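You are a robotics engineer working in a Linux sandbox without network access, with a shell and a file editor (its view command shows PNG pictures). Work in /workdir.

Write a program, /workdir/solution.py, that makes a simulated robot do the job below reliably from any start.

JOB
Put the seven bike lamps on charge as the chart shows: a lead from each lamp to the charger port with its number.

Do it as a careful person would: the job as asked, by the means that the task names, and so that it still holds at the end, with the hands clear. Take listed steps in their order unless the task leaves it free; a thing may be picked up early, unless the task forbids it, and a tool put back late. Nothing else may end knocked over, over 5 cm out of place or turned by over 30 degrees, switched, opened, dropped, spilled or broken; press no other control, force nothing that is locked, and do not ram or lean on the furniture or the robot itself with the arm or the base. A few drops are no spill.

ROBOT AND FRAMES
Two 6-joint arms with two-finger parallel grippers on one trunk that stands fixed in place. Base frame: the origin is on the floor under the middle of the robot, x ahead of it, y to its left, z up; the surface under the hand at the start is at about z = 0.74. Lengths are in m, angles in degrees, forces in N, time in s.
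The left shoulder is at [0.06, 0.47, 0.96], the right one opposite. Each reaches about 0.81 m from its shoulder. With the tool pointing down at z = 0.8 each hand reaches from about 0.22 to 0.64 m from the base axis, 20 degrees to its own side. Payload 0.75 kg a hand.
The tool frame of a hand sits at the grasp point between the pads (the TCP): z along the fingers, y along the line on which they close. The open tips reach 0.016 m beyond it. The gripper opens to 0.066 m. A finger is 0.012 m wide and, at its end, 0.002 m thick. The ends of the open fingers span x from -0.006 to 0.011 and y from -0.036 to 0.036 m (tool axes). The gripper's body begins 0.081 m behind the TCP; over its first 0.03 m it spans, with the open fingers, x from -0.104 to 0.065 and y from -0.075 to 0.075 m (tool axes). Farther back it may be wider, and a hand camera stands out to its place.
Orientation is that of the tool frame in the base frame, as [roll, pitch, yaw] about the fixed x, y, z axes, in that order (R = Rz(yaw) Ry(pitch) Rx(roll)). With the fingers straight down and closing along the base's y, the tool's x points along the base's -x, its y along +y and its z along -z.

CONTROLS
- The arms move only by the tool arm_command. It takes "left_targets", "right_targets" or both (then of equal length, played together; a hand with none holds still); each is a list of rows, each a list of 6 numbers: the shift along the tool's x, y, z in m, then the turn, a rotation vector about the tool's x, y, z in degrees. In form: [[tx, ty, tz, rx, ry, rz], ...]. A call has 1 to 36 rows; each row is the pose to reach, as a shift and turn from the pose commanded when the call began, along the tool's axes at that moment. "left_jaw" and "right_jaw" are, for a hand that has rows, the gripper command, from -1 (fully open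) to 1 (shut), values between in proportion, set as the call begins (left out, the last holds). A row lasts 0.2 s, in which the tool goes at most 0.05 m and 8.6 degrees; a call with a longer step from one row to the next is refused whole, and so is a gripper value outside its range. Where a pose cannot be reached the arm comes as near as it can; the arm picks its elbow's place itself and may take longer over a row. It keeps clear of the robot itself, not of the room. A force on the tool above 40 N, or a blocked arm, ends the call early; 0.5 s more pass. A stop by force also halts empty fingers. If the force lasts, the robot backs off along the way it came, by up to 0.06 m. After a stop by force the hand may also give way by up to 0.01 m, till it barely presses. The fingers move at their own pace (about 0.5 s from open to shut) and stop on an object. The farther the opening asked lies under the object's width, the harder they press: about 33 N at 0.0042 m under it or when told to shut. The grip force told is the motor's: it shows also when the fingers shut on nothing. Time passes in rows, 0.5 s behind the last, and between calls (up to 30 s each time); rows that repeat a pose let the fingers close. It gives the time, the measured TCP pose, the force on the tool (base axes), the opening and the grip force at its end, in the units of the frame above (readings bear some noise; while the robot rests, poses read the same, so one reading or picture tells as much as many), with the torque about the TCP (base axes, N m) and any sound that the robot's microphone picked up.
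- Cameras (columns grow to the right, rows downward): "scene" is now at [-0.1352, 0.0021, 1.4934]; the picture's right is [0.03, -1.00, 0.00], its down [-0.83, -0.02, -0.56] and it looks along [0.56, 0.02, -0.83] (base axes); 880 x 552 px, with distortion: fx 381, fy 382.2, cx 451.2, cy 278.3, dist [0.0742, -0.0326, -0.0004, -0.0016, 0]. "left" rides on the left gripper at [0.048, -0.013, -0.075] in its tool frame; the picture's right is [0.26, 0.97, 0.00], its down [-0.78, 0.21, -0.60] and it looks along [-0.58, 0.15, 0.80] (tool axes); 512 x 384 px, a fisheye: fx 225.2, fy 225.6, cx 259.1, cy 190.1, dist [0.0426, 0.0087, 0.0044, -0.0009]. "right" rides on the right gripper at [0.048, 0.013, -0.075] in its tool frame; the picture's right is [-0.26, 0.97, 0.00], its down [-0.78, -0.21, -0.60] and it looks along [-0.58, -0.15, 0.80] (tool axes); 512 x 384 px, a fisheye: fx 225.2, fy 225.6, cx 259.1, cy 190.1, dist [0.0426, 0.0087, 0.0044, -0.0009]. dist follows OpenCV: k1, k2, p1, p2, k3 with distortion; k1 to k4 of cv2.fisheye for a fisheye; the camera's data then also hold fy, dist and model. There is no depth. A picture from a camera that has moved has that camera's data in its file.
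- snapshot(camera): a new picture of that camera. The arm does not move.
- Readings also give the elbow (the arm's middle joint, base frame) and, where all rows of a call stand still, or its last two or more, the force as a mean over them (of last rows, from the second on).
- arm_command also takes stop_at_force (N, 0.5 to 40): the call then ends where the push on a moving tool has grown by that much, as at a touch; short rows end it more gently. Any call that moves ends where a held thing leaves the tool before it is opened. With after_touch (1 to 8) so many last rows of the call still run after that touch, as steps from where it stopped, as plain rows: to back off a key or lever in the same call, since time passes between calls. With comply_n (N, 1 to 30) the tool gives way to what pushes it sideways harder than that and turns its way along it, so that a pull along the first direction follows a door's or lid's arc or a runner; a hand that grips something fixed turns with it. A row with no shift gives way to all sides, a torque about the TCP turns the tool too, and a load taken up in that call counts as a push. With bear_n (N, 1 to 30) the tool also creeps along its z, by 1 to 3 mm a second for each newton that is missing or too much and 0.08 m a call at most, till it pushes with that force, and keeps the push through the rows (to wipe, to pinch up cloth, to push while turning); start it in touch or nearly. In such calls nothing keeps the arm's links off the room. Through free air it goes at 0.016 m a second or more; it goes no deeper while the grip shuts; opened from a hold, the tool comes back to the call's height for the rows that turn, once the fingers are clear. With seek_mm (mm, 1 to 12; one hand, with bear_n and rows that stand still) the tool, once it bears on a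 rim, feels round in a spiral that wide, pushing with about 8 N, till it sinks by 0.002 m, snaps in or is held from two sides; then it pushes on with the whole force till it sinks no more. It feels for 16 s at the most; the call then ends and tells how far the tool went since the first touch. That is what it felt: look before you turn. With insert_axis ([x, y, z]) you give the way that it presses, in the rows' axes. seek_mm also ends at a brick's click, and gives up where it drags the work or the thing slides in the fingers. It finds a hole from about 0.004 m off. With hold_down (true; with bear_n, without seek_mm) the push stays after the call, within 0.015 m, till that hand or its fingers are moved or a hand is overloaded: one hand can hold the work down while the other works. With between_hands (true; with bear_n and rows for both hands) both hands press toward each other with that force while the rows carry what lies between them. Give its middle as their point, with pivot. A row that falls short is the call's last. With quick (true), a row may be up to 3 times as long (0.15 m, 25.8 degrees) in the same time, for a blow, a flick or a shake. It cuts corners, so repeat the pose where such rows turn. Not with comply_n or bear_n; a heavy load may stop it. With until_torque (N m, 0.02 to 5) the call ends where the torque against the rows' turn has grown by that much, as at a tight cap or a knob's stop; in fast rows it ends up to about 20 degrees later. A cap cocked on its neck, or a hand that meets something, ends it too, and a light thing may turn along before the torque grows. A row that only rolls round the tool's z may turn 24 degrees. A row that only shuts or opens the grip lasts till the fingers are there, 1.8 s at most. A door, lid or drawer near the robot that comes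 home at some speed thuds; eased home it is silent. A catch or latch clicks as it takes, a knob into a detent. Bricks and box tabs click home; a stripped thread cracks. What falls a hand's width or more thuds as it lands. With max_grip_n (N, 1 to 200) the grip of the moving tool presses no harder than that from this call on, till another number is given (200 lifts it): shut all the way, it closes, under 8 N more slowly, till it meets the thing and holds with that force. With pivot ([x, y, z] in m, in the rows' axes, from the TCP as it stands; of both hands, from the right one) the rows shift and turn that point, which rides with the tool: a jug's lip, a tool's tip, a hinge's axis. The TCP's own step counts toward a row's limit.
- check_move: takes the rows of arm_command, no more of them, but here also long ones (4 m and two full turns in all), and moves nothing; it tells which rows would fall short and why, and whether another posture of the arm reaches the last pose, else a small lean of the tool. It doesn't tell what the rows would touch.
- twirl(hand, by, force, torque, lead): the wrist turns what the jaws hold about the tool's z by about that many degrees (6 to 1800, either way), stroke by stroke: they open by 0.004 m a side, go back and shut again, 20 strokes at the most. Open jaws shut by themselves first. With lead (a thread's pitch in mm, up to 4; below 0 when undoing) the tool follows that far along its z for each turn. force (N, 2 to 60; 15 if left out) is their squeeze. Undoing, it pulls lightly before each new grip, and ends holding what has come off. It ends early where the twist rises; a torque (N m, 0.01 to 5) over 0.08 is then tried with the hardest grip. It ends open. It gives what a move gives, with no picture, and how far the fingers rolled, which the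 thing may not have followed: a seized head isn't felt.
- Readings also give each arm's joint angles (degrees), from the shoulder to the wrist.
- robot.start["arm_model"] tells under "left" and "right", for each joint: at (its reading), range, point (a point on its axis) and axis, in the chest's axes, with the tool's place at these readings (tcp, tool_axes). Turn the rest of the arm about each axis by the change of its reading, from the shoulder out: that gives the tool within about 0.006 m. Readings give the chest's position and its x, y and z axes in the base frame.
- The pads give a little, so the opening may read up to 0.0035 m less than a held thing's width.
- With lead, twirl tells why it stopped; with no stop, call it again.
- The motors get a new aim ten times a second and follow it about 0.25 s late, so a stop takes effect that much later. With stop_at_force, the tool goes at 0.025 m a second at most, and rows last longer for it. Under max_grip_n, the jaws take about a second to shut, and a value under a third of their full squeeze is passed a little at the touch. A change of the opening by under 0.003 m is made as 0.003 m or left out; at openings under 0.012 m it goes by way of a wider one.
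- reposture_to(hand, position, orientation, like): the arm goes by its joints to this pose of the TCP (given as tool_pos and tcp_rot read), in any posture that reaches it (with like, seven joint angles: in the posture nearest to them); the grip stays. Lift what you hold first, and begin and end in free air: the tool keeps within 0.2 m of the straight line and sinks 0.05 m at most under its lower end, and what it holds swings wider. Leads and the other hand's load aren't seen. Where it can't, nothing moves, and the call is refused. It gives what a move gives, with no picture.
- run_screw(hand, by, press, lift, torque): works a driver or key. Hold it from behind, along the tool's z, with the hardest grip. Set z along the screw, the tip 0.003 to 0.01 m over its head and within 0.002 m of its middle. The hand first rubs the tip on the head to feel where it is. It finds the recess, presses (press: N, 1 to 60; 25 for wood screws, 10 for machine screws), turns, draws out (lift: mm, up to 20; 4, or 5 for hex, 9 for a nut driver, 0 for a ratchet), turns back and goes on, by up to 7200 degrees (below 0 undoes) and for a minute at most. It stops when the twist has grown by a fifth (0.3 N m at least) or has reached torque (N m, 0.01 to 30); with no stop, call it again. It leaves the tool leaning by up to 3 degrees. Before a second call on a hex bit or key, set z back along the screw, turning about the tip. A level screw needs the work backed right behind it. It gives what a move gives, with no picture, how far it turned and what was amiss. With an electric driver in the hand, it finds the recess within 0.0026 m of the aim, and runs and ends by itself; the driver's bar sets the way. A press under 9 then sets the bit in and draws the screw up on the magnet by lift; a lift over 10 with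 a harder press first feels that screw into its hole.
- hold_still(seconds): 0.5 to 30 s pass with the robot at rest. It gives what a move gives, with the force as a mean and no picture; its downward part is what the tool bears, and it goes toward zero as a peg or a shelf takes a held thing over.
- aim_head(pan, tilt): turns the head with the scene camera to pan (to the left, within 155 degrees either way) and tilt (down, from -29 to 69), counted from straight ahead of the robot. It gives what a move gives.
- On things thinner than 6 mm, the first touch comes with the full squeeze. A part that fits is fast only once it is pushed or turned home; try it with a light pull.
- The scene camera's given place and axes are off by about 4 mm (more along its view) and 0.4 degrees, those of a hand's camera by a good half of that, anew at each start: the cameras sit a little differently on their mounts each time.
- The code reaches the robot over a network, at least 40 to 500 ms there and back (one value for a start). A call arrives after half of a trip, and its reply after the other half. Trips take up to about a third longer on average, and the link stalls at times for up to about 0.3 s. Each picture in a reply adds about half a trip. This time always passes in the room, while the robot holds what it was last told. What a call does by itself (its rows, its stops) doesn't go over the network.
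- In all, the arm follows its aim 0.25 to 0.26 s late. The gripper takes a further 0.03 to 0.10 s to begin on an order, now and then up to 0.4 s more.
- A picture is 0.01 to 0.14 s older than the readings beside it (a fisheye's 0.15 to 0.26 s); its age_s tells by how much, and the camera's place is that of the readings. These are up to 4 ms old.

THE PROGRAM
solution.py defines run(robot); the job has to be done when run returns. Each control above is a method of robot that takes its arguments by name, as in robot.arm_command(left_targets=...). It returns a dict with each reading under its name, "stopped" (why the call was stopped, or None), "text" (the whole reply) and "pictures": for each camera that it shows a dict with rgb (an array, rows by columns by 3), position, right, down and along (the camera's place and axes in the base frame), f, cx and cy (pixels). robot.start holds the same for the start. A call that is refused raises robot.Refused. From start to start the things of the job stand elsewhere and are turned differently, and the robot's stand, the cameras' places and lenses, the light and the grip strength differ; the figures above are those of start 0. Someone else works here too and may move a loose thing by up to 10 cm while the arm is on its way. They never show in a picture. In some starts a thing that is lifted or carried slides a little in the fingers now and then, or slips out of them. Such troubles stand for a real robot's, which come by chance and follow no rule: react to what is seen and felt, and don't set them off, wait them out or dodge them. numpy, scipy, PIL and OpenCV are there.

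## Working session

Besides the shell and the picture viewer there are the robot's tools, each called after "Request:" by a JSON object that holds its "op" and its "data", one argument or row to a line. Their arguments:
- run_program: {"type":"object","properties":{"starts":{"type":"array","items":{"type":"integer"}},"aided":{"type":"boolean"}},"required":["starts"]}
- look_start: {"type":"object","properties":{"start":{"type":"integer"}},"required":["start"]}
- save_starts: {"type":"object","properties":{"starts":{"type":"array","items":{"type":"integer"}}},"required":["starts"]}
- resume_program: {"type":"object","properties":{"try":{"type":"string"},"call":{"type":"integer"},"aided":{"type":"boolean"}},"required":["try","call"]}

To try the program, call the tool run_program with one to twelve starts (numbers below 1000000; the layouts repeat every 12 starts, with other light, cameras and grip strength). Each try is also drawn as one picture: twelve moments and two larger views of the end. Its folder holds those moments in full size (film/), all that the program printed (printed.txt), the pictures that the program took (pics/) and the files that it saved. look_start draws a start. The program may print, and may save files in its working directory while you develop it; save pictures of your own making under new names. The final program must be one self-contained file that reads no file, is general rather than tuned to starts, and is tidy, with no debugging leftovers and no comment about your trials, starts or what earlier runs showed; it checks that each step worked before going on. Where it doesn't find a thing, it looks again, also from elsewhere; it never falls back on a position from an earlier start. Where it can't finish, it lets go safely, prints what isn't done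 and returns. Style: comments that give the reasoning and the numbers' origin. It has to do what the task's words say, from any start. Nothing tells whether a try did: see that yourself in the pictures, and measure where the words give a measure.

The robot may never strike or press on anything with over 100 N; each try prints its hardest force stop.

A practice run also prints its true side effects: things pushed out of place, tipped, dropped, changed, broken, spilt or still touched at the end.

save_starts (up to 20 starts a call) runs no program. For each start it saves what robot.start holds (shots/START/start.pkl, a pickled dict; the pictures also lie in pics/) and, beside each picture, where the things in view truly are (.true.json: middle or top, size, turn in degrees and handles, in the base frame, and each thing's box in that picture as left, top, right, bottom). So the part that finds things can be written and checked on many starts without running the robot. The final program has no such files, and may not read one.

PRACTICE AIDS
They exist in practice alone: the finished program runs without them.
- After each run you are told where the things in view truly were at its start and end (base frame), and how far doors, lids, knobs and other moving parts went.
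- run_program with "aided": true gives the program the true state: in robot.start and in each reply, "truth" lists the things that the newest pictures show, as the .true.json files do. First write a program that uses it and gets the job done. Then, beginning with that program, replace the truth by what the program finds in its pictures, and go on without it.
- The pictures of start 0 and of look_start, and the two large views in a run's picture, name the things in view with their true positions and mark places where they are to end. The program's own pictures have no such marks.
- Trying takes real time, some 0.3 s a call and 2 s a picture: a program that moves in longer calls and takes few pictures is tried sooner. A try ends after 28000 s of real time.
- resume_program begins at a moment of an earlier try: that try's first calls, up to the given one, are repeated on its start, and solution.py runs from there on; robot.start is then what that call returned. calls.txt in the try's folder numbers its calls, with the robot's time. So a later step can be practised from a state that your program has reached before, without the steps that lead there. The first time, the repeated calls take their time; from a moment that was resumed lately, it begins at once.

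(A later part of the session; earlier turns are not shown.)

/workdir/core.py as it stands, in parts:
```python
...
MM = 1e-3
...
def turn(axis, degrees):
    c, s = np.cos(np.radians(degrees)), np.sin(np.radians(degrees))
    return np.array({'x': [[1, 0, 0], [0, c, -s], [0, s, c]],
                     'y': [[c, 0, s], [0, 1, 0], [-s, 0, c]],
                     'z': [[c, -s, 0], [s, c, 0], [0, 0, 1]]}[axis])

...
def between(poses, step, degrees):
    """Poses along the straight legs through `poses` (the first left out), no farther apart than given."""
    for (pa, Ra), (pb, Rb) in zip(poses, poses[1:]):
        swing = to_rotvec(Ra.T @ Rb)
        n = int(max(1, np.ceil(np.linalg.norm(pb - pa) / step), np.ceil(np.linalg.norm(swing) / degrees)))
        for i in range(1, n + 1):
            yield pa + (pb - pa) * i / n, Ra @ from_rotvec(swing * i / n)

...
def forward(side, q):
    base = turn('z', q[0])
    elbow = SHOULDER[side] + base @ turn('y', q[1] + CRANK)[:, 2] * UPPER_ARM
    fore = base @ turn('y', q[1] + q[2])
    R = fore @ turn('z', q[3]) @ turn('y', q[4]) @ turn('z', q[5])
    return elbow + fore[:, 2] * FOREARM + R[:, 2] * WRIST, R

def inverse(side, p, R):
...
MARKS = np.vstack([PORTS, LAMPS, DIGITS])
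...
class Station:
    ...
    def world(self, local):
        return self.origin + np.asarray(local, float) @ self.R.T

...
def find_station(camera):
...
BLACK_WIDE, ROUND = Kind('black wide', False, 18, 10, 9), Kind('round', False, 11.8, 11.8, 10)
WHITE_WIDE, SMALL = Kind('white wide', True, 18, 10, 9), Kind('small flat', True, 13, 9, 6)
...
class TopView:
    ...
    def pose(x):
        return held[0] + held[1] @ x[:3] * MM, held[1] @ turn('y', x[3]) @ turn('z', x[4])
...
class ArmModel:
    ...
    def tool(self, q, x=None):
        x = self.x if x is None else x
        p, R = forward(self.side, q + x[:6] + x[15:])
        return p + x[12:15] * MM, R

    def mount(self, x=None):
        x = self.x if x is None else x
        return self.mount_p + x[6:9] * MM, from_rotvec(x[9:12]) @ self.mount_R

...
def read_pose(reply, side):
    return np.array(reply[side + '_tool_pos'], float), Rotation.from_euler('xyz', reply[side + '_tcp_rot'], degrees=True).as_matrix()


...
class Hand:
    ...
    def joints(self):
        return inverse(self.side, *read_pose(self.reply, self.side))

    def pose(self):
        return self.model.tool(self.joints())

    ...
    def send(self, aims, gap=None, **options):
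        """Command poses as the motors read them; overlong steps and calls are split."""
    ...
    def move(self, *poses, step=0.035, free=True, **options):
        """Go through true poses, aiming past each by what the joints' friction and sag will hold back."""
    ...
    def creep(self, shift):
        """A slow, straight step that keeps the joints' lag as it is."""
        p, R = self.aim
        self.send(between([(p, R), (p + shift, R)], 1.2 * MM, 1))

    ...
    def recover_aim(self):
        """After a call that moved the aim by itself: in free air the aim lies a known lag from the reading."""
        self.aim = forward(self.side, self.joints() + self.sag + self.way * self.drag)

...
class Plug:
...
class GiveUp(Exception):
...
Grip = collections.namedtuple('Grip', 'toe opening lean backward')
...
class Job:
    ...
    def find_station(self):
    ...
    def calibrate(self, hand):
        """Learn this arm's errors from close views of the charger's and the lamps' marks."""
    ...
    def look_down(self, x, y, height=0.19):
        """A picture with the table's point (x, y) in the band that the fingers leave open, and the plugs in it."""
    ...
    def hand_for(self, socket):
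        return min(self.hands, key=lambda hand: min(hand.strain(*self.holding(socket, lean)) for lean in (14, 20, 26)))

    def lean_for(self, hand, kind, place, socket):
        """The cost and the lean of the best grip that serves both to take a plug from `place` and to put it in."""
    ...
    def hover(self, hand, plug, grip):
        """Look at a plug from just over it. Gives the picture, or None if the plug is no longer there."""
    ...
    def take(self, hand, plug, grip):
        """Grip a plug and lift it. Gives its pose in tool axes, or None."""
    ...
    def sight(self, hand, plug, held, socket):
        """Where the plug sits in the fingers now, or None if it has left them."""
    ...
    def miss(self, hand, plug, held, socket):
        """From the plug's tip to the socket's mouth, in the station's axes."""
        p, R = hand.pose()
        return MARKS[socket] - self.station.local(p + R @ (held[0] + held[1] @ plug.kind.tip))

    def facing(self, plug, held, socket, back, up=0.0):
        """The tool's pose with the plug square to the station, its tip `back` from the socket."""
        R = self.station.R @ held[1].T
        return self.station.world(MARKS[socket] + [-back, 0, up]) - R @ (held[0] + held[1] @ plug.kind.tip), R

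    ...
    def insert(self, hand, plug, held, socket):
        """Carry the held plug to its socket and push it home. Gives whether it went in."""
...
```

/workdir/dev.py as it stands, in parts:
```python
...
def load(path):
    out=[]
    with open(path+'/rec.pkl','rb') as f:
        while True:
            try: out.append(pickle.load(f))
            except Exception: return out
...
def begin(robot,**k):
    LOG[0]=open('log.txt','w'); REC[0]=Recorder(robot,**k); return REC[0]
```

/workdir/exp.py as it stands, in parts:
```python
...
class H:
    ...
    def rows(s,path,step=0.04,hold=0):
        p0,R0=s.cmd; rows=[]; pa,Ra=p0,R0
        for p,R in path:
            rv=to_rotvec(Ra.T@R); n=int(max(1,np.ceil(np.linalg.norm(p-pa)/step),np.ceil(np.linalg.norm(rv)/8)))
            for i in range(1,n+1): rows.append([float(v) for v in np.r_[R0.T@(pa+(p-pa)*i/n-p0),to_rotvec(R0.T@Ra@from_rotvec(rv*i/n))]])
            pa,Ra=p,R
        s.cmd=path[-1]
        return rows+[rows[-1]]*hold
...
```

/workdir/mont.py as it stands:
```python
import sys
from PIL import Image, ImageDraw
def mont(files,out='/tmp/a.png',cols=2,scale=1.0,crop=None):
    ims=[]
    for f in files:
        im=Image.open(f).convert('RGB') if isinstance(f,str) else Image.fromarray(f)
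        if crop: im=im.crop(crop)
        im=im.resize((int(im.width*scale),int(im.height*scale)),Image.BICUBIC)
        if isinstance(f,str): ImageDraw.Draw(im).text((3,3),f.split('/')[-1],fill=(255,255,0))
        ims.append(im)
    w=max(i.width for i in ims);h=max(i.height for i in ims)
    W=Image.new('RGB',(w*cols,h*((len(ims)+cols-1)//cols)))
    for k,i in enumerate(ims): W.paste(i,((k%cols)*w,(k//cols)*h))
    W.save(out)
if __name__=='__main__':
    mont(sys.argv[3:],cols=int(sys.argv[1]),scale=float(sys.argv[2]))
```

```bash
cd /workdir && ls runs/012_start24/pics | sed -n '60,64p'; cat > /tmp/a2.py <<'E'
import sys; sys.path.insert(0,'/workdir')
import dev, numpy as np, cv2
from mont import mont
r=dev.load('runs/012_start24')
ims=[]
for n in (265,272,445,451):
    p=list(r[n][2]['pictures'].values())[0]['rgb']
    ims.append((255*(p/255.)**0.6).astype(np.uint8)[::-1,::-1].copy())
mont(ims,cols=2,scale=1.5)
E
python /tmp/a2.py; sed -n '/^ 429 /,/^ 451 /p' runs/012_start24/log.txt | cut -c1-190
```

```text
099_right.png
1004_right.json
1004_right.png
1007_right.json
1007_right.png
 429 == connect round socket 10 attempt 3 t 899.2
 431 view left 0.364 0.184 6 we(424,246,23)0.96 be(394,345,39)0.88 be(397,31,-1)0.85 st(409,169,62)0.88 rd(388,-0,-18)0.88 rd(365,185,31)0.86 rd(425,319,48)0.85
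 431    moved round [417.4 310.1  32.6] [425.1 319.4  47.6]
 431    moved round [364.  184.    0.2] [365.1 185.5  30.7]
 431    moved white wide [415.5 226.   -0.7] [424.4 246.1  23. ]
 431    moved small flat [435.4 139.1  -9.7] [408.9 169.2  62.3]
 431 lean 0.0 16
 433 hover left round Grip(toe=np.float64(0.00668980551792397), opening=0.025800000000000003, lean=16, backward=False) match 0.84 [-0.6  0.2  1.1] at [364.6 185.6  31.8] [1, 7, 8, 9, 15]
 433    clear [0. 0. 0. 0. 0. 0. 0. 0. 0.] Grip(toe=np.float64(0.00668980551792397), opening=0.025800000000000003, lean=16, backward=False)
 436 take off [ 0.2 -1.1 -0.1] dz 0.0 gap 10.6
 438    held round match 0.77 [ 0.2  0.1  0.  -0.1  0.3]
 438 standoff 0 [26.2 -1.  -0.6] [0, 1, 3, 15, 16, 17]
 440    creep 0.011 [11.5  0.3 -0.5]
 441    creep 0.007 [ 7.2 -0.4  0.1]
 442    creep 0.0035 [ 3.   0.1 -0.8]
 443    held round match 0.75 [-0.   0.2  0.1 -0.7  0.3]
 443 near [ 3.  -0.  -1.4] [0, 1, 3, 7, 14, 15, 16]
 444    creep -0.002 [-1.6 -0.3 -0.1]
 445    held round match 0.74 [-0.   0.1  0.  -0.3  0.1]
 445 touch [-1.7 -0.2 -0.3] [0, 1, 3, 7, 8, 14, 15, 16]
 446 push 12 NO [-8.3 -0.2  0.8] [0.0044, 0.001, 0.0003] [-11.5, -7.9, -3.6] 19.4s
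 447 STOP left stopped in row 9 (left hand): the arm was blocked; the commanded pose is now the measured one
 447 push 20 NO [-7.9 -0.   0.6] None [-4.7, 3.0, 1.5] 2.4s
 448 push 30 NO [-11.4   1.5   2.1] None [-39.5, 5.1, -6.8] 3.8s
 451 home 10 match 0.72 [-3.   1.7  0.1]
```

View /tmp/a.png

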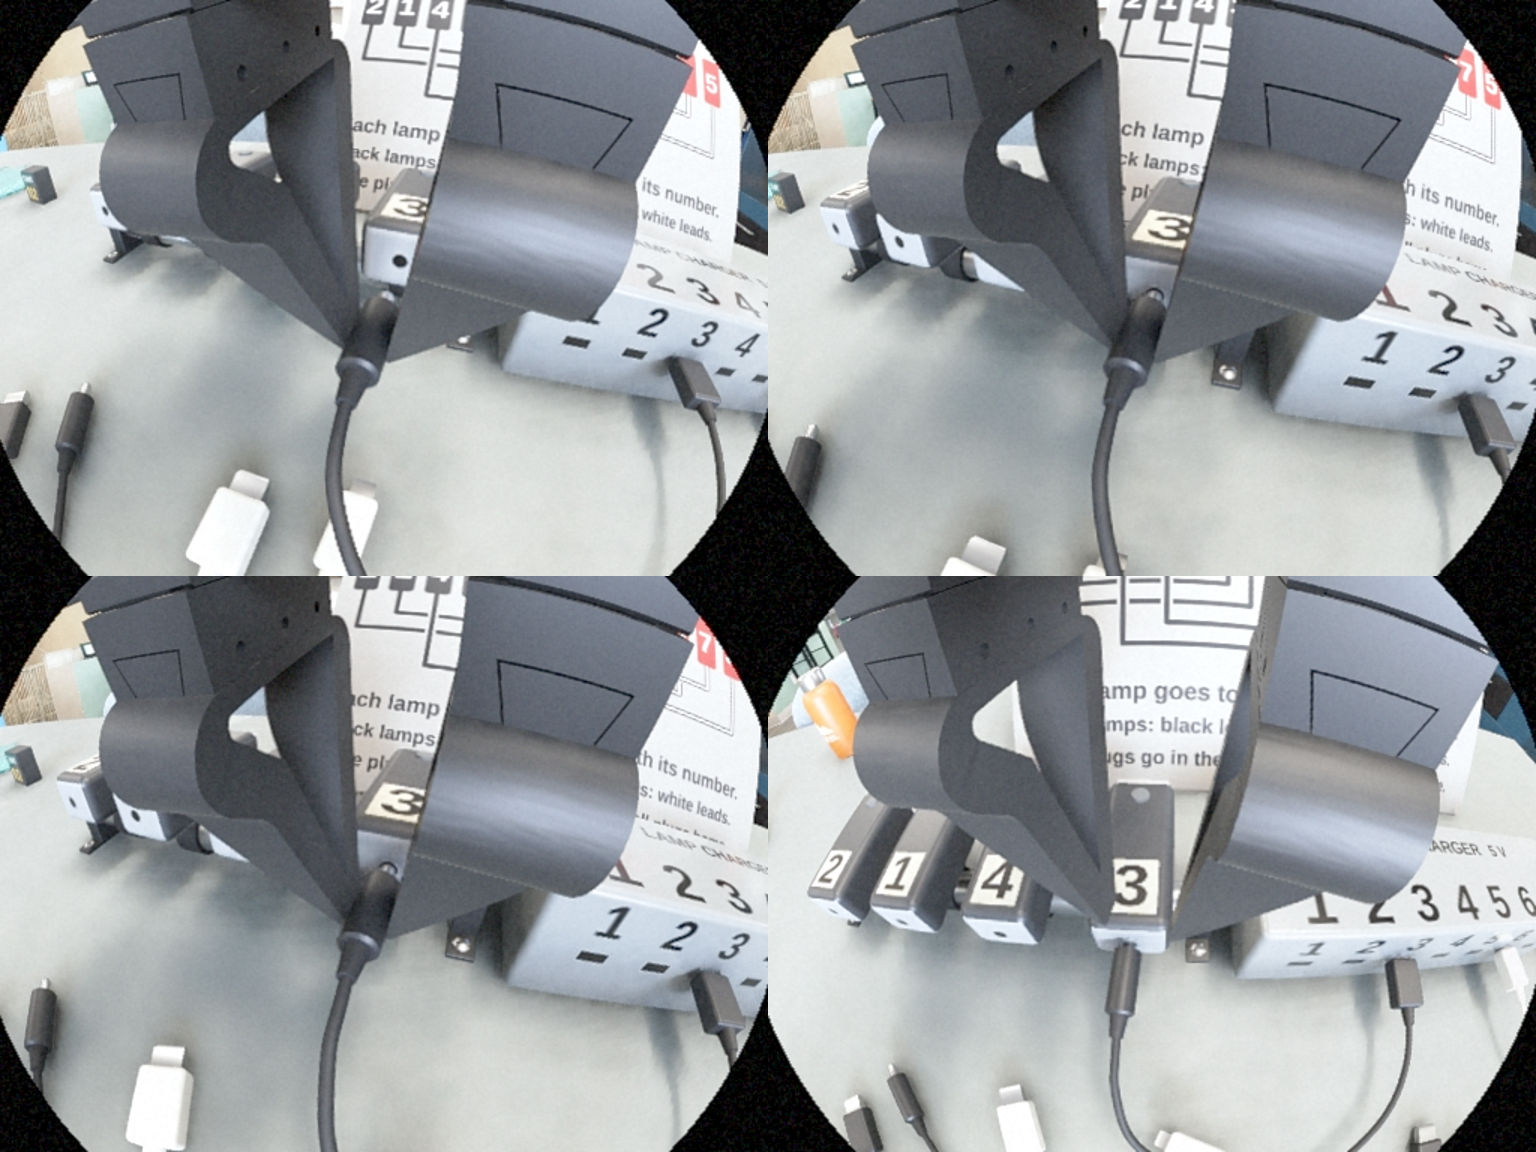

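```bash
cd /workdir
cat > exp3.py <<'E'
import os, time
from core import *
import core
T0=time.time(); LIMIT=1500
GIVE=np.array([0.75,0.19,0.11,0.9,0.5,4.0])
def tip_of(plug,held): return held[0]+held[1]@plug.kind.tip
def jac(hand,point):
    q=hand.joints()
    def at(q):
        p,R=hand.model.tool(q); return p+R@point
    return np.stack([(at(q+d)-at(q))/0.01 for d in np.eye(6)*0.01],1)
def nudge(hand,rows):
    q=inverse(hand.side,*hand.aim); return hand.send([forward(hand.side,q+d) for d in rows])
def ramp(dq,n): return [dq*(i+1)/n for i in range(n)]
class X(Job):
    def pose_at(s,plug,held,socket,back,y,z,yaw):
        R=s.station.R@turn('z',yaw)@held[1].T
        return s.station.world(MARKS[socket]+[-back,y,z])-R@tip_of(plug,held),R
    def show(s,tag,hand,plug,held,socket):
        log('  ',tag,s.miss(hand,plug,held,socket)*1000,'F',hand.reply[hand.side+'_wrist_force'],'lag %s'%np.round((inverse(hand.side,*hand.aim)-hand.joints())*100).astype(int),'SNAP' if 'snap' in hand.reply['text'] else '','t %.1f'%hand.reply['time'])
    def see(s,tag,hand,plug,held,socket):
        h=s.sight(hand,plug,held,socket)
        if h is None: raise GiveUp('lost')
        log('  SEE',tag,s.miss(hand,plug,h,socket)*1000,'corr',s.corrected(hand,plug,h,socket)*1000,hand.marks); return h
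    def corrected(s,hand,plug,held,socket):
        m=s.miss(hand,plug,held,socket); p,R=hand.pose()
        ray=s.station.R.T@R@(tip_of(plug,held)-hand.model.mount()[0])
        return m-ray*(m[0]-s.lead)/ray[0]
    def slide(s,hand,plug,held,dy,dz):
        J=s.station.R.T@jac(hand,tip_of(plug,held))
        return np.r_[np.linalg.solve(J[:,:3],[0,dy,dz]),0,0,0]
    def press(s,hand,plug,held,force,travel,rows,way=None):
        J=jac(hand,tip_of(plug,held)); q=hand.joints(); p,R=forward(hand.side,q)
        go=inverse(hand.side,p+travel*s.station.inward,R)-q
        way=np.sign(go)*(np.abs(go)>0.02*np.abs(go).max())
        goal=q+go+hand.sag+way*hand.drag+GIVE*np.degrees(J.T@(force*s.station.inward))
        return nudge(hand,ramp(goal-inverse(hand.side,*hand.aim),rows)+[goal-inverse(hand.side,*hand.aim)])
    def attempt(s,hand,plug,held,socket,mode):
        sg=hand.sign; yaw=sg*(7 if mode=='tilt' else 4 if mode=='both' else 0); oy=sg*2.5*MM; oz=2.0*MM if mode=='tilt' else 0
        s.lead=np.sin(np.radians(abs(yaw)))*plug.kind.width*0.335*(0.6 if plug.kind is ROUND else 1)
        log('== attempt',mode,plug.kind.name,socket,'t',hand.reply['time'],'real %.0f'%(time.time()-T0))
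        hand.move(s.pose_at(plug,held,socket,0.036,oy,oz+0.004,yaw),s.pose_at(plug,held,socket,0.024,oy,oz,yaw),step=0.01)
        held=s.see('standoff',hand,plug,held,socket)
        hand.move(s.pose_at(plug,held,socket,0.013,oy,oz,yaw),step=0.003)
        for back,gain in ((0.006,0.8),(0.002 if mode=='seek' else 0.0005+s.lead,0.6)):
            m=s.miss(hand,plug,held,socket); hand.creep(s.station.R@np.r_[m[0]-back,gain*(m[1:]+[oy,oz])]); s.show('creep',hand,plug,held,socket)
        if mode=='seek':
            held=s.see('near',hand,plug,held,socket)
            r=hand.send([hand.aim]*3,bear_n=12,seek_mm=3,insert_axis=(hand.pose()[1].T@s.station.inward).tolist()); s.show('seek',hand,plug,held,socket)
            if not r['stopped']: hand.aim=read_pose(r,hand.side); hand.aim=(hand.aim[0]+0.013*s.station.inward,hand.aim[1])
            held=s.see('after',hand,plug,held,socket); snapped='snap' in r['text']
            if not snapped and not r['stopped']:
                hand.move(s.pose_at(plug,held,socket,0.04,0,0.004,0),step=0.01,free=False); hand.recover_aim(); log('RESULT',mode,plug.kind.name,'miss'); return held
        else:
            nudge(hand,ramp(np.array([sg*0.9,0,0,0,0,0]),4)); s.show('preload',hand,plug,held,socket)
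            held=s.see('touch',hand,plug,held,socket); c=s.corrected(hand,plug,held,socket); snapped=False
            if mode=='tilt':
                dy=c[1]+sg*1.5*MM
                if dy*sg<0: nudge(hand,ramp(s.slide(hand,plug,held,dy,0),3)); s.show('y0',hand,plug,held,socket)
                for k in range(int(np.clip(np.ceil((-c[2]+1.2*MM)/MM),1,6))):
                    nudge(hand,ramp(s.slide(hand,plug,held,0,-MM),3)); s.show('down',hand,plug,held,socket)
                held=s.see('down',hand,plug,held,socket)
                for k in range(3):
                    nudge(hand,ramp(s.slide(hand,plug,held,-sg*2*MM,0),4)); s.show('across',hand,plug,held,socket)
            else:
                span=max(-c[1]*sg,0)+2.5*MM; n=32; rows=[]; unit=1.6*MM*np.array([-1,-1,-.3,.3,1,1,.3,-.3])*-1
                J=s.station.R.T@jac(hand,tip_of(plug,held)); per=1/J[2,1]
                back=-2*hand.drag[1]; prev=0; state=0
                for i in range(n):
                    z=c[2]*min(1,(i+1)/2)+1.7*MM*[-.7,-1,-.4,.4,1,.7,.2,-.2][i%8]*(1 if i<n-4 else 0)
                    d=s.slide(hand,plug,held,-sg*span*(i+1)/n,0); d[1]+=z*per
                    state=back if d[1]<prev-1e-3 else 0 if d[1]>prev+1e-3 else state; prev=d[1]; d[1]+=state; rows.append(d)
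                nudge(hand,rows); s.show('raster',hand,plug,held,socket)
                nudge(hand,ramp(s.slide(hand,plug,held,-sg*2.5*MM,0),4)); s.show('across',hand,plug,held,socket)
            held=s.see('after',hand,plug,held,socket)
        m=s.miss(hand,plug,held,socket); inside=snapped or (abs(m[1])<1.3*MM and m[0]<-0.5*MM)
        if inside and not snapped:
            if yaw:
                p,R=hand.aim; t=tip_of(plug,held); R2=turn('z',-yaw)@R
                hand.send(between([hand.aim,(p+R@t-R2@t+0.002*s.station.inward,R2)],1,2)); s.show('straighten',hand,plug,held,socket)
            for force in (6,12,12,18,24,28):
                r=s.press(hand,plug,held,force,3*MM,4); s.show('press %d'%force,hand,plug,held,socket)
                if 'snap' in r['text']: snapped=True; break
                if r['stopped']: break
            held=s.see('loaded',hand,plug,held,socket)
            s.press(hand,plug,held,0,0.01*MM,3); s.show('unload',hand,plug,held,socket)
            held=s.see('unloaded',hand,plug,held,socket)
        log('RESULT',mode,plug.kind.name,'snap' if snapped else 'inside' if inside else 'miss')
        if inside:
            for force in (3,8,14,20,28):
                if s.miss(hand,plug,held,socket)[0]>1*MM: break
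                s.press(hand,plug,held,-force,-8*MM,4); s.show('pull %d'%force,hand,plug,held,socket)
        hand.move(s.pose_at(plug,held,socket,0.04,0,0.004,0),step=0.01,free=False)
        return held
def run(robot):
    robot=dev.begin(robot); start=int(os.getcwd().split('start')[-1]); job=X(robot); job.find_station()
    kind,socket,y=[(WHITE_WIDE,5,-0.06),(SMALL,11,-0.1),(ROUND,10,0.12),(BLACK_WIDE,2,0.08),(SMALL,12,-0.27),(ROUND,8,0.3),(WHITE_WIDE,4,-0.06),(BLACK_WIDE,0,0.1)][start%8]
    hand=job.hand_for(socket); job.calibrate(hand)
    found=[]
    for x in (0.43,0.38):
        found+=job.look_down(x,y)[1]
        c=[(job.lean_for(hand,kind,p,socket)[0]+10*abs(p[1]-y),i) for i,(k,p,cr) in enumerate(found) if k is kind and cr>0.75]
        if c and min(c)[0]<20: break
    plug=Plug(kind,found[min(c)[1]][1]); plug.partner=plug; lean=job.lean_for(hand,kind,plug.place,socket)[1]
    toe=8*MM-0.025*np.tan(np.radians(max(19-lean,0))); grip=Grip(toe,kind.width+14*MM,lean,False)
    job.hover(hand,plug,grip); held=job.take(hand,plug,grip)
    hand.move(*job.lifted,job.facing(plug,held,socket,0.055,0.095-MARKS[socket,2]),job.facing(plug,held,socket,0.045,0.012),step=0.025)
    n=start//8
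    try:
        while time.time()-T0<LIMIT:
            held=job.attempt(hand,plug,held,socket,['tilt','raster','both','tilt','raster','seek'][(n+start)%6]); n+=1
    except GiveUp as e: print(e)
E
cp solution.py /tmp/solution_keep.py; cat > solution.py <<'E'
import sys; sys.path.insert(0,'/workdir')
from exp3 import run
E
python -c "import solution"
```

```text
(no output)
```

Request:
{"op": "run_program", "data": {
  "starts": [8,9,10,11,12,13,14,15,16,17,18,19]
}}

```text
start 8: the program ran to its end; ended at 247 s after 183 calls; force stops 0; side effects: lamp lead7 a is still touched; picture: runs/013_start8/film.png
truly, at the start (base frame, m): black charging lead middle [0.387, 0.312, 0.742]; wide flat plug middle [0.501, 0.347, 0.745], turned -83.0 degrees; round plug middle [0.506, 0.306, 0.746], turned -83.0 degrees; black charging lead middle [0.293, 0.185, 0.743]; wide flat plug middle [0.405, 0.145, 0.745], turned -118.0 degrees; round plug middle [0.384, 0.108, 0.746], turned -120.0 degrees; black charging lead middle [0.318, 0.069, 0.742]; wide flat plug middle [0.434, 0.042, 0.745], turned -113.0 degrees; round plug middle [0.418, 0.004, 0.746], turned -113.0 degrees; black charging lead middle [0.339, -0.133, 0.742]; wide flat plug middle [0.456, -0.138, 0.745], turned -101.0 degrees; round plug middle [0.45, -0.179, 0.746], turned -103.0 degrees; white charging lead middle [0.348, 0.204, 0.743]; wide flat plug middle [0.451, 0.245, 0.745], turned -87.0 degrees; small flat plug middle [0.474, 0.205, 0.744], turned -80.0 degrees; white charging lead middle [0.327, -0.068, 0.743]
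truly, at the end (base frame, m): black charging lead middle [0.387, 0.312, 0.742]; wide flat plug middle [0.501, 0.347, 0.745], turned -83.0 degrees; round plug middle [0.506, 0.306, 0.746], turned -83.0 degrees; black charging lead middle [0.293, 0.185, 0.743]; wide flat plug middle [0.405, 0.145, 0.745], turned -118.0 degrees; round plug middle [0.384, 0.108, 0.746], turned -120.0 degrees; black charging lead middle [0.318, 0.069, 0.742]; wide flat plug middle [0.434, 0.042, 0.745], turned -113.0 degrees; round plug middle [0.418, 0.004, 0.746], turned -113.0 degrees; black charging lead middle [0.339, -0.133, 0.742]; wide flat plug middle [0.456, -0.138, 0.745], turned -101.0 degrees; round plug middle [0.45, -0.179, 0.746], turned -103.0 degrees; white charging lead middle [0.348, 0.204, 0.743]; wide flat plug middle [0.451, 0.245, 0.745], turned -87.0 degrees; small flat plug middle [0.474, 0.205, 0.744], turned -80.0 degrees; white charging lead middle [0.346, -0.07, 0.747]

start 9: the program ran to its end; ended at 226 s after 132 calls; force stops 0; side effects: lamp lead7 b is still touched; picture: runs/013_start9/film.png
truly, at the start (base frame, m): black charging lead middle [0.333, 0.39, 0.742]; wide flat plug middle [0.453, 0.389, 0.745], turned -100.0 degrees; round plug middle [0.445, 0.348, 0.746], turned -100.0 degrees; black charging lead middle [0.305, 0.13, 0.742]; wide flat plug middle [0.426, 0.162, 0.745], turned -73.0 degrees; round plug middle [0.415, 0.129, 0.746], turned -82.0 degrees; black charging lead middle [0.333, 0.051, 0.742]; wide flat plug middle [0.448, 0.078, 0.745], turned -84.0 degrees; round plug middle [0.452, 0.037, 0.746], turned -88.0 degrees; black charging lead middle [0.358, -0.198, 0.742]; wide flat plug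 middle [0.449, -0.142, 0.745], turned -80.0 degrees; round plug middle [0.485, -0.174, 0.746], turned -73.0 degrees; white charging lead middle [0.384, 0.19, 0.742]; wide flat plug middle [0.495, 0.233, 0.745], turned -79.0 degrees; small flat plug middle [0.502, 0.191, 0.744], turned -79.0 degrees; white charging lead middle [0.283, -0.057, 0.742]
truly, at the end (base frame, m): black charging lead middle [0.333, 0.39, 0.742]; wide flat plug middle [0.453, 0.389, 0.745], turned -100.0 degrees; round plug middle [0.445, 0.348, 0.746], turned -100.0 degrees; black charging lead middle [0.305, 0.13, 0.742]; wide flat plug middle [0.426, 0.162, 0.745], turned -73.0 degrees; round plug middle [0.415, 0.129, 0.746], turned -82.0 degrees; black charging lead middle [0.333, 0.051, 0.742]; wide flat plug middle [0.448, 0.078, 0.745], turned -84.0 degrees; round plug middle [0.452, 0.037, 0.746], turned -88.0 degrees; black charging lead middle [0.358, -0.198, 0.742]; wide flat plug middle [0.45, -0.142, 0.745], turned -80.0 degrees; round plug middle [0.485, -0.174, 0.746], turned -73.0 degrees; white charging lead middle [0.384, 0.19, 0.742]; wide flat plug middle [0.495, 0.233, 0.745], turned -79.0 degrees; small flat plug middle [0.502, 0.191, 0.744], turned -79.0 degrees; white charging lead middle [0.335, -0.151, 0.753]

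start 10: the program ran to its end; ended at 256 s after 152 calls; force stops 0; side effects: lamp lead1 b is still touched; picture: runs/013_start10/film.png
truly, at the start (base frame, m): black charging lead middle [0.308, 0.41, 0.742]; wide flat plug middle [0.419, 0.366, 0.745], turned -122.0 degrees; round plug middle [0.396, 0.33, 0.746], turned -122.0 degrees; black charging lead middle [0.323, 0.165, 0.742]; wide flat plug middle [0.44, 0.141, 0.745], turned -112.0 degrees; round plug middle [0.425, 0.102, 0.746], turned -112.0 degrees; black charging lead middle [0.283, 0.053, 0.742]; wide flat plug middle [0.41, 0.047, 0.745], turned -100.0 degrees; round plug middle [0.386, 0.018, 0.746], turned -93.0 degrees; black charging lead middle [0.311, -0.177, 0.742]; wide flat plug middle [0.426, -0.147, 0.745], turned -86.0 degrees; round plug middle [0.429, -0.189, 0.746], turned -86.0 degrees; white charging lead middle [0.349, 0.265, 0.742]; wide flat plug middle [0.465, 0.24, 0.745], turned -112.0 degrees; small flat plug middle [0.448, 0.201, 0.744], turned -112.0 degrees; white charging lead middle [0.342, -0.03, 0.742]
truly, at the end (base frame, m): black charging lead middle [0.308, 0.41, 0.742]; wide flat plug middle [0.419, 0.366, 0.745], turned -122.0 degrees; round plug middle [0.396, 0.33, 0.746], turned -122.0 degrees; black charging lead middle [0.363, 0.201, 0.755]; wide flat plug middle [0.466, 0.137, 0.745], turned -131.0 degrees; round plug middle [0.465, 0.202, 0.799], turned -93.0 degrees; black charging lead middle [0.283, 0.053, 0.742]; wide flat plug middle [0.41, 0.047, 0.745], turned -100.0 degrees; round plug middle [0.386, 0.018, 0.746], turned -93.0 degrees; black charging lead middle [0.311, -0.177, 0.742]; wide flat plug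 middle [0.426, -0.147, 0.745], turned -86.0 degrees; round plug middle [0.429, -0.189, 0.746], turned -86.0 degrees; white charging lead middle [0.349, 0.265, 0.742]; wide flat plug middle [0.465, 0.24, 0.745], turned -112.0 degrees; small flat plug middle [0.448, 0.201, 0.744], turned -112.0 degrees; white charging lead middle [0.342, -0.03, 0.742]

start 11: the program ran to its end; ended at 252 s after 154 calls; force stops 3, the hardest at 42 N; side effects: lamp lead4 a is still touched; picture: runs/013_start11/film.png
truly, at the start (base frame, m): black charging lead middle [0.301, 0.308, 0.742]; wide flat plug middle [0.418, 0.325, 0.745], turned -92.0 degrees; round plug middle [0.417, 0.283, 0.746], turned -92.0 degrees; black charging lead middle [0.353, 0.147, 0.742]; wide flat plug middle [0.472, 0.151, 0.745], turned -98.0 degrees; round plug middle [0.466, 0.109, 0.746], turned -98.0 degrees; black charging lead middle [0.325, 0.034, 0.742]; wide flat plug middle [0.444, 0.029, 0.745], turned -102.0 degrees; round plug middle [0.435, -0.012, 0.746], turned -103.0 degrees; black charging lead middle [0.349, -0.16, 0.743]; wide flat plug middle [0.462, -0.152, 0.745], turned -96.0 degrees; round plug middle [0.469, -0.193, 0.746], turned -98.0 degrees; white charging lead middle [0.38, 0.246, 0.742]; wide flat plug middle [0.5, 0.231, 0.745], turned -119.0 degrees; small flat plug middle [0.479, 0.194, 0.744], turned -119.0 degrees; white charging lead middle [0.307, -0.102, 0.743]
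truly, at the end (base frame, m): black charging lead middle [0.301, 0.308, 0.742]; wide flat plug middle [0.418, 0.325, 0.745], turned -92.0 degrees; round plug middle [0.417, 0.283, 0.746], turned -92.0 degrees; black charging lead middle [0.353, 0.147, 0.742]; wide flat plug middle [0.472, 0.151, 0.745], turned -98.0 degrees; round plug middle [0.466, 0.109, 0.746], turned -98.0 degrees; black charging lead middle [0.366, 0.05, 0.752]; wide flat plug middle [0.498, 0.045, 0.774], turned -95.0 degrees; round plug middle [0.447, -0.026, 0.746], turned -104.0 degrees; black charging lead middle [0.349, -0.16, 0.743]; wide flat plug middle [0.462, -0.152, 0.745], turned -96.0 degrees; round plug middle [0.469, -0.193, 0.746], turned -98.0 degrees; white charging lead middle [0.38, 0.246, 0.742]; wide flat plug middle [0.5, 0.231, 0.745], turned -119.0 degrees; small flat plug middle [0.479, 0.194, 0.744], turned -119.0 degrees; white charging lead middle [0.307, -0.102, 0.743]

start 12: the program ran to its end; ended at 225 s after 132 calls; force stops 0; side effects: lamp lead5 b is still touched; picture: runs/013_start12/film.png
truly, at the start (base frame, m): black charging lead middle [0.313, 0.258, 0.743]; wide flat plug middle [0.4, 0.34, 0.745], turned -54.0 degrees; round plug middle [0.423, 0.305, 0.746], turned -57.0 degrees; black charging lead middle [0.298, 0.153, 0.744]; wide flat plug middle [0.422, 0.128, 0.745], turned -103.0 degrees; round plug middle [0.392, 0.097, 0.746], turned -106.0 degrees; black charging lead middle [0.294, 0.06, 0.742]; wide flat plug middle [0.41, 0.033, 0.745], turned -113.0 degrees; round plug middle [0.394, -0.005, 0.746], turned -113.0 degrees; black charging lead middle [0.377, -0.213, 0.742]; wide flat plug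 middle [0.476, -0.162, 0.745], turned -59.0 degrees; round plug middle [0.498, -0.198, 0.746], turned -59.0 degrees; white charging lead middle [0.307, 0.195, 0.743]; wide flat plug middle [0.417, 0.219, 0.745], turned -88.0 degrees; small flat plug middle [0.43, 0.183, 0.744], turned -93.0 degrees; white charging lead middle [0.289, -0.092, 0.742]
truly, at the end (base frame, m): black charging lead middle [0.313, 0.258, 0.743]; wide flat plug middle [0.4, 0.34, 0.745], turned -54.0 degrees; round plug middle [0.423, 0.305, 0.746], turned -57.0 degrees; black charging lead middle [0.298, 0.153, 0.744]; wide flat plug middle [0.422, 0.128, 0.745], turned -103.0 degrees; round plug middle [0.392, 0.097, 0.746], turned -106.0 degrees; black charging lead middle [0.294, 0.06, 0.742]; wide flat plug middle [0.41, 0.033, 0.745], turned -113.0 degrees; round plug middle [0.394, -0.005, 0.746], turned -113.0 degrees; black charging lead middle [0.377, -0.212, 0.742]; wide flat plug middle [0.476, -0.162, 0.745], turned -59.0 degrees; round plug middle [0.498, -0.198, 0.746], turned -60.0 degrees; white charging lead middle [0.307, 0.195, 0.743]; wide flat plug middle [0.417, 0.219, 0.745], turned -88.0 degrees; small flat plug middle [0.43, 0.183, 0.744], turned -93.0 degrees; white charging lead middle [0.289, -0.092, 0.742]

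start 13: the program ran to its end; ended at 241 s after 156 calls; force stops 0; side effects: lamp lead2 b is still touched; picture: runs/013_start13/film.png
truly, at the start (base frame, m): black charging lead middle [0.311, 0.365, 0.743]; wide flat plug middle [0.446, 0.357, 0.745], turned -96.0 degrees; round plug middle [0.399, 0.323, 0.746], turned -90.0 degrees; black charging lead middle [0.344, 0.08, 0.742]; wide flat plug middle [0.43, 0.162, 0.745], turned -57.0 degrees; round plug middle [0.453, 0.127, 0.746], turned -57.0 degrees; black charging lead middle [0.293, -0.023, 0.743]; wide flat plug middle [0.403, 0.039, 0.745], turned -66.0 degrees; round plug middle [0.398, 0.003, 0.746], turned -62.0 degrees; black charging lead middle [0.343, -0.2, 0.742]; wide flat plug middle [0.437, -0.132, 0.745], turned -58.0 degrees; round plug middle [0.46, -0.168, 0.746], turned -58.0 degrees; white charging lead middle [0.358, 0.284, 0.742]; wide flat plug middle [0.474, 0.262, 0.745], turned -108.0 degrees; small flat plug middle [0.459, 0.224, 0.744], turned -114.0 degrees; white charging lead middle [0.328, -0.073, 0.742]
truly, at the end (base frame, m): black charging lead middle [0.343, 0.304, 0.755]; wide flat plug middle [0.448, 0.357, 0.745], turned -78.0 degrees; round plug middle [0.457, 0.312, 0.793], turned -90.0 degrees; black charging lead middle [0.344, 0.08, 0.742]; wide flat plug middle [0.43, 0.162, 0.745], turned -57.0 degrees; round plug middle [0.453, 0.127, 0.746], turned -57.0 degrees; black charging lead middle [0.293, -0.023, 0.743]; wide flat plug middle [0.403, 0.039, 0.745], turned -66.0 degrees; round plug middle [0.398, 0.003, 0.746], turned -62.0 degrees; black charging lead middle [0.343, -0.2, 0.742]; wide flat plug middle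 [0.437, -0.132, 0.745], turned -58.0 degrees; round plug middle [0.46, -0.168, 0.746], turned -58.0 degrees; white charging lead middle [0.358, 0.284, 0.742]; wide flat plug middle [0.474, 0.262, 0.745], turned -109.0 degrees; small flat plug middle [0.459, 0.224, 0.744], turned -114.0 degrees; white charging lead middle [0.328, -0.073, 0.742]

start 14: the program ran to its end; ended at 226 s after 139 calls; force stops 0; side effects: lamp lead7 a is still touched; picture: runs/013_start14/film.png
truly, at the start (base frame, m): black charging lead middle [0.346, 0.333, 0.742]; wide flat plug middle [0.454, 0.383, 0.745], turned -75.0 degrees; round plug middle [0.464, 0.343, 0.746], turned -75.0 degrees; black charging lead middle [0.333, 0.117, 0.742]; wide flat plug middle [0.451, 0.129, 0.745], turned -94.0 degrees; round plug middle [0.448, 0.087, 0.746], turned -94.0 degrees; black charging lead middle [0.329, -0.007, 0.742]; wide flat plug middle [0.436, 0.046, 0.745], turned -74.0 degrees; round plug middle [0.447, 0.005, 0.746], turned -74.0 degrees; black charging lead middle [0.353, -0.225, 0.743]; wide flat plug middle [0.446, -0.151, 0.745], turned -61.0 degrees; round plug middle [0.467, -0.187, 0.746], turned -61.0 degrees; white charging lead middle [0.317, 0.247, 0.742]; wide flat plug middle [0.435, 0.239, 0.745], turned -104.0 degrees; small flat plug middle [0.424, 0.198, 0.744], turned -104.0 degrees; white charging lead middle [0.353, -0.089, 0.742]
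truly, at the end (base frame, m): black charging lead middle [0.346, 0.333, 0.742]; wide flat plug middle [0.454, 0.383, 0.745], turned -75.0 degrees; round plug middle [0.464, 0.343, 0.746], turned -75.0 degrees; black charging lead middle [0.333, 0.117, 0.742]; wide flat plug middle [0.451, 0.129, 0.745], turned -94.0 degrees; round plug middle [0.448, 0.087, 0.746], turned -94.0 degrees; black charging lead middle [0.329, -0.007, 0.742]; wide flat plug middle [0.436, 0.046, 0.745], turned -74.0 degrees; round plug middle [0.448, 0.005, 0.746], turned -74.0 degrees; black charging lead middle [0.353, -0.225, 0.743]; wide flat plug middle [0.446, -0.151, 0.745], turned -61.0 degrees; round plug middle [0.467, -0.187, 0.746], turned -61.0 degrees; white charging lead middle [0.317, 0.247, 0.742]; wide flat plug middle [0.435, 0.239, 0.745], turned -104.0 degrees; small flat plug middle [0.424, 0.198, 0.744], turned -104.0 degrees; white charging lead middle [0.349, -0.049, 0.75]

start 15: the program ran to its end; ended at 223 s after 139 calls; force stops 1, the hardest at 40 N; side effects: lamp lead4 a is still touched; picture: runs/013_start15/film.png
truly, at the start (base frame, m): black charging lead middle [0.377, 0.302, 0.742]; wide flat plug middle [0.493, 0.325, 0.745], turned -89.0 degrees; round plug middle [0.495, 0.283, 0.746], turned -89.0 degrees; black charging lead middle [0.281, 0.108, 0.742]; wide flat plug middle [0.391, 0.152, 0.745], turned -78.0 degrees; round plug middle [0.4, 0.111, 0.746], turned -78.0 degrees; black charging lead middle [0.333, 0.013, 0.742]; wide flat plug middle [0.448, 0.044, 0.745], turned -85.0 degrees; round plug middle [0.452, 0.002, 0.746], turned -85.0 degrees; black charging lead middle [0.308, -0.205, 0.742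]; wide flat plug middle [0.406, -0.137, 0.745], turned -65.0 degrees; round plug middle [0.423, -0.175, 0.746], turned -65.0 degrees; white charging lead middle [0.272, 0.184, 0.742]; wide flat plug middle [0.374, 0.245, 0.745], turned -69.0 degrees; small flat plug middle [0.388, 0.205, 0.744], turned -69.0 degrees; white charging lead middle [0.335, -0.083, 0.742]
truly, at the end (base frame, m): black charging lead middle [0.377, 0.302, 0.742]; wide flat plug middle [0.493, 0.325, 0.745], turned -89.0 degrees; round plug middle [0.495, 0.283, 0.746], turned -89.0 degrees; black charging lead middle [0.281, 0.108, 0.742]; wide flat plug middle [0.391, 0.152, 0.745], turned -79.0 degrees; round plug middle [0.4, 0.111, 0.746], turned -78.0 degrees; black charging lead middle [0.343, 0.08, 0.749]; wide flat plug middle [0.458, 0.108, 0.77], turned -89.0 degrees; round plug middle [0.453, 0.005, 0.746], turned -115.0 degrees; black charging lead middle [0.308, -0.205, 0.742]; wide flat plug middle [0.406, -0.137, 0.745], turned -65.0 degrees; round plug middle [0.423, -0.175, 0.746], turned -65.0 degrees; white charging lead middle [0.272, 0.184, 0.742]; wide flat plug middle [0.374, 0.245, 0.745], turned -69.0 degrees; small flat plug middle [0.388, 0.205, 0.744], turned -69.0 degrees; white charging lead middle [0.335, -0.083, 0.742]

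start 16: the program ran to its end; ended at 218 s after 149 calls; force stops 2, the hardest at 40 N; side effects: lamp lead7 a is still touched; picture: runs/013_start16/film.png
truly, at the start (base frame, m): black charging lead middle [0.302, 0.287, 0.743]; wide flat plug middle [0.4, 0.354, 0.745], turned -66.0 degrees; round plug middle [0.417, 0.316, 0.746], turned -69.0 degrees; black charging lead middle [0.29, 0.187, 0.744]; wide flat plug middle [0.397, 0.135, 0.745], turned -124.0 degrees; round plug middle [0.373, 0.101, 0.746], turned -125.0 degrees; black charging lead middle [0.351, 0.035, 0.742]; wide flat plug middle [0.469, 0.056, 0.745], turned -90.0 degrees; round plug middle [0.469, 0.014, 0.746], turned -90.0 degrees; black charging lead middle [0.36, -0.164, 0.744]; wide flat plug middle [0.475, -0.129, 0.745], turned -81.0 degrees; round plug middle [0.478, -0.171, 0.746], turned -81.0 degrees; white charging lead middle [0.286, 0.236, 0.745]; wide flat plug middle [0.398, 0.264, 0.745], turned -86.0 degrees; small flat plug middle [0.405, 0.224, 0.744], turned -90.0 degrees; white charging lead middle [0.297, -0.104, 0.742]
truly, at the end (base frame, m): black charging lead middle [0.302, 0.287, 0.743]; wide flat plug middle [0.4, 0.354, 0.745], turned -66.0 degrees; round plug middle [0.417, 0.316, 0.746], turned -69.0 degrees; black charging lead middle [0.29, 0.187, 0.744]; wide flat plug middle [0.397, 0.135, 0.745], turned -124.0 degrees; round plug middle [0.373, 0.101, 0.746], turned -125.0 degrees; black charging lead middle [0.351, 0.035, 0.742]; wide flat plug middle [0.469, 0.056, 0.745], turned -90.0 degrees; round plug middle [0.469, 0.014, 0.746], turned -90.0 degrees; black charging lead middle [0.36, -0.164, 0.744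]; wide flat plug middle [0.475, -0.129, 0.745], turned -81.0 degrees; round plug middle [0.478, -0.171, 0.746], turned -81.0 degrees; white charging lead middle [0.286, 0.236, 0.745]; wide flat plug middle [0.398, 0.264, 0.745], turned -86.0 degrees; small flat plug middle [0.405, 0.224, 0.744], turned -90.0 degrees; white charging lead middle [0.341, -0.036, 0.748]

start 17: the program ran to its end; ended at 235 s after 155 calls; force stops 0; side effects: lamp lead5 b is still touched; picture: runs/013_start17/film.png
truly, at the start (base frame, m): black charging lead middle [0.357, 0.381, 0.742]; wide flat plug middle [0.475, 0.394, 0.745], turned -94.0 degrees; round plug middle [0.472, 0.352, 0.746], turned -94.0 degrees; black charging lead middle [0.342, 0.078, 0.744]; wide flat plug middle [0.447, 0.146, 0.745], turned -67.0 degrees; round plug middle [0.451, 0.105, 0.746], turned -66.0 degrees; black charging lead middle [0.29, 0.008, 0.744]; wide flat plug middle [0.402, 0.048, 0.745], turned -83.0 degrees; round plug middle [0.41, 0.006, 0.746], turned -82.0 degrees; black charging lead middle [0.366, -0.165, 0.742]; wide flat plug middle [0.485, -0.157, 0.745], turned -96.0 degrees; round plug middle [0.481, -0.199, 0.746], turned -96.0 degrees; white charging lead middle [0.332, 0.187, 0.742]; wide flat plug middle [0.442, 0.233, 0.745], turned -77.0 degrees; small flat plug middle [0.45, 0.192, 0.744], turned -77.0 degrees; white charging lead middle [0.353, 0.01, 0.743]
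truly, at the end (base frame, m): black charging lead middle [0.357, 0.381, 0.742]; wide flat plug middle [0.475, 0.394, 0.745], turned -94.0 degrees; round plug middle [0.472, 0.352, 0.746], turned -94.0 degrees; black charging lead middle [0.342, 0.078, 0.744]; wide flat plug middle [0.447, 0.146, 0.745], turned -67.0 degrees; round plug middle [0.451, 0.105, 0.746], turned -66.0 degrees; black charging lead middle [0.29, 0.008, 0.744]; wide flat plug middle [0.402, 0.048, 0.745], turned -83.0 degrees; round plug middle [0.41, 0.006, 0.746], turned -82.0 degrees; black charging lead middle [0.366, -0.165, 0.742]; wide flat plug middle [0.485, -0.157, 0.745], turned -96.0 degrees; round plug middle [0.481, -0.199, 0.746], turned -96.0 degrees; white charging lead middle [0.332, 0.187, 0.742]; wide flat plug middle [0.442, 0.233, 0.745], turned -77.0 degrees; small flat plug middle [0.45, 0.192, 0.744], turned -77.0 degrees; white charging lead middle [0.353, 0.01, 0.743]

start 18: the program ran to its end; ended at 237 s after 172 calls; force stops 0; side effects: lamp lead1 b is still touched; picture: runs/013_start18/film.png
truly, at the start (base frame, m): black charging lead middle [0.266, 0.343, 0.742]; wide flat plug middle [0.385, 0.35, 0.745], turned -97.0 degrees; round plug middle [0.38, 0.309, 0.746], turned -97.0 degrees; black charging lead middle [0.321, 0.159, 0.742]; wide flat plug middle [0.447, 0.163, 0.745], turned -87.0 degrees; round plug middle [0.426, 0.131, 0.746], turned -95.0 degrees; black charging lead middle [0.34, 0.08, 0.742]; wide flat plug middle [0.457, 0.056, 0.745], turned -108.0 degrees; round plug middle [0.442, 0.018, 0.746], turned -113.0 degrees; black charging lead middle [0.361, -0.157, 0.743]; wide flat plug middle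 [0.479, -0.162, 0.745], turned -99.0 degrees; round plug middle [0.472, -0.203, 0.746], turned -102.0 degrees; white charging lead middle [0.365, 0.288, 0.742]; wide flat plug middle [0.486, 0.301, 0.745], turned -115.0 degrees; small flat plug middle [0.467, 0.264, 0.744], turned -115.0 degrees; white charging lead middle [0.319, -0.108, 0.743]
truly, at the end (base frame, m): black charging lead middle [0.266, 0.343, 0.742]; wide flat plug middle [0.385, 0.35, 0.745], turned -97.0 degrees; round plug middle [0.38, 0.309, 0.746], turned -97.0 degrees; black charging lead middle [0.357, 0.196, 0.754]; wide flat plug middle [0.477, 0.166, 0.745], turned -112.0 degrees; round plug middle [0.459, 0.191, 0.794], turned -90.0 degrees; black charging lead middle [0.34, 0.08, 0.742]; wide flat plug middle [0.457, 0.056, 0.745], turned -108.0 degrees; round plug middle [0.442, 0.018, 0.746], turned -113.0 degrees; black charging lead middle [0.361, -0.157, 0.743]; wide flat plug middle [0.479, -0.162, 0.745], turned -99.0 degrees; round plug middle [0.472, -0.203, 0.746], turned -102.0 degrees; white charging lead middle [0.365, 0.288, 0.742]; wide flat plug middle [0.486, 0.301, 0.745], turned -115.0 degrees; small flat plug middle [0.467, 0.264, 0.744], turned -115.0 degrees; white charging lead middle [0.319, -0.108, 0.743]

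start 19: the program ran to its end; ended at 235 s after 162 calls; force stops 0; side effects: lamp lead4 a is still touched; picture: runs/013_start19/film.png
truly, at the start (base frame, m): black charging lead middle [0.282, 0.292, 0.742]; wide flat plug middle [0.379, 0.362, 0.745], turned -64.0 degrees; round plug middle [0.397, 0.324, 0.746], turned -64.0 degrees; black charging lead middle [0.29, 0.06, 0.742]; wide flat plug middle [0.382, 0.136, 0.745], turned -61.0 degrees; round plug middle [0.403, 0.099, 0.746], turned -61.0 degrees; black charging lead middle [0.363, 0.119, 0.744]; wide flat plug middle [0.48, 0.134, 0.745], turned -96.0 degrees; round plug middle [0.475, 0.093, 0.746], turned -96.0 degrees; black charging lead middle [0.287, -0.104, 0.744]; wide flat plug middle [0.395, -0.152, 0.746], turned -129.0 degrees; round plug middle [0.372, -0.19, 0.746], turned -123.0 degrees; white charging lead middle [0.363, 0.285, 0.744]; wide flat plug middle [0.483, 0.266, 0.745], turned -121.0 degrees; small flat plug middle [0.461, 0.23, 0.744], turned -121.0 degrees; white charging lead middle [0.354, -0.102, 0.743]
truly, at the end (base frame, m): black charging lead middle [0.282, 0.292, 0.742]; wide flat plug middle [0.379, 0.362, 0.745], turned -64.0 degrees; round plug middle [0.397, 0.324, 0.746], turned -64.0 degrees; black charging lead middle [0.29, 0.061, 0.742]; wide flat plug middle [0.382, 0.136, 0.745], turned -61.0 degrees; round plug middle [0.403, 0.099, 0.746], turned -61.0 degrees; black charging lead middle [0.367, 0.029, 0.75]; wide flat plug middle [0.457, 0.042, 0.772], turned -90.0 degrees; round plug middle [0.477, 0.086, 0.746], turned -59.0 degrees; black charging lead middle [0.287, -0.104, 0.744]; wide flat plug middle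 [0.395, -0.152, 0.746], turned -129.0 degrees; round plug middle [0.372, -0.19, 0.746], turned -123.0 degrees; white charging lead middle [0.363, 0.285, 0.744]; wide flat plug middle [0.483, 0.266, 0.745], turned -121.0 degrees; small flat plug middle [0.461, 0.23, 0.744], turned -121.0 degrees; white charging lead middle [0.354, -0.102, 0.743]
```

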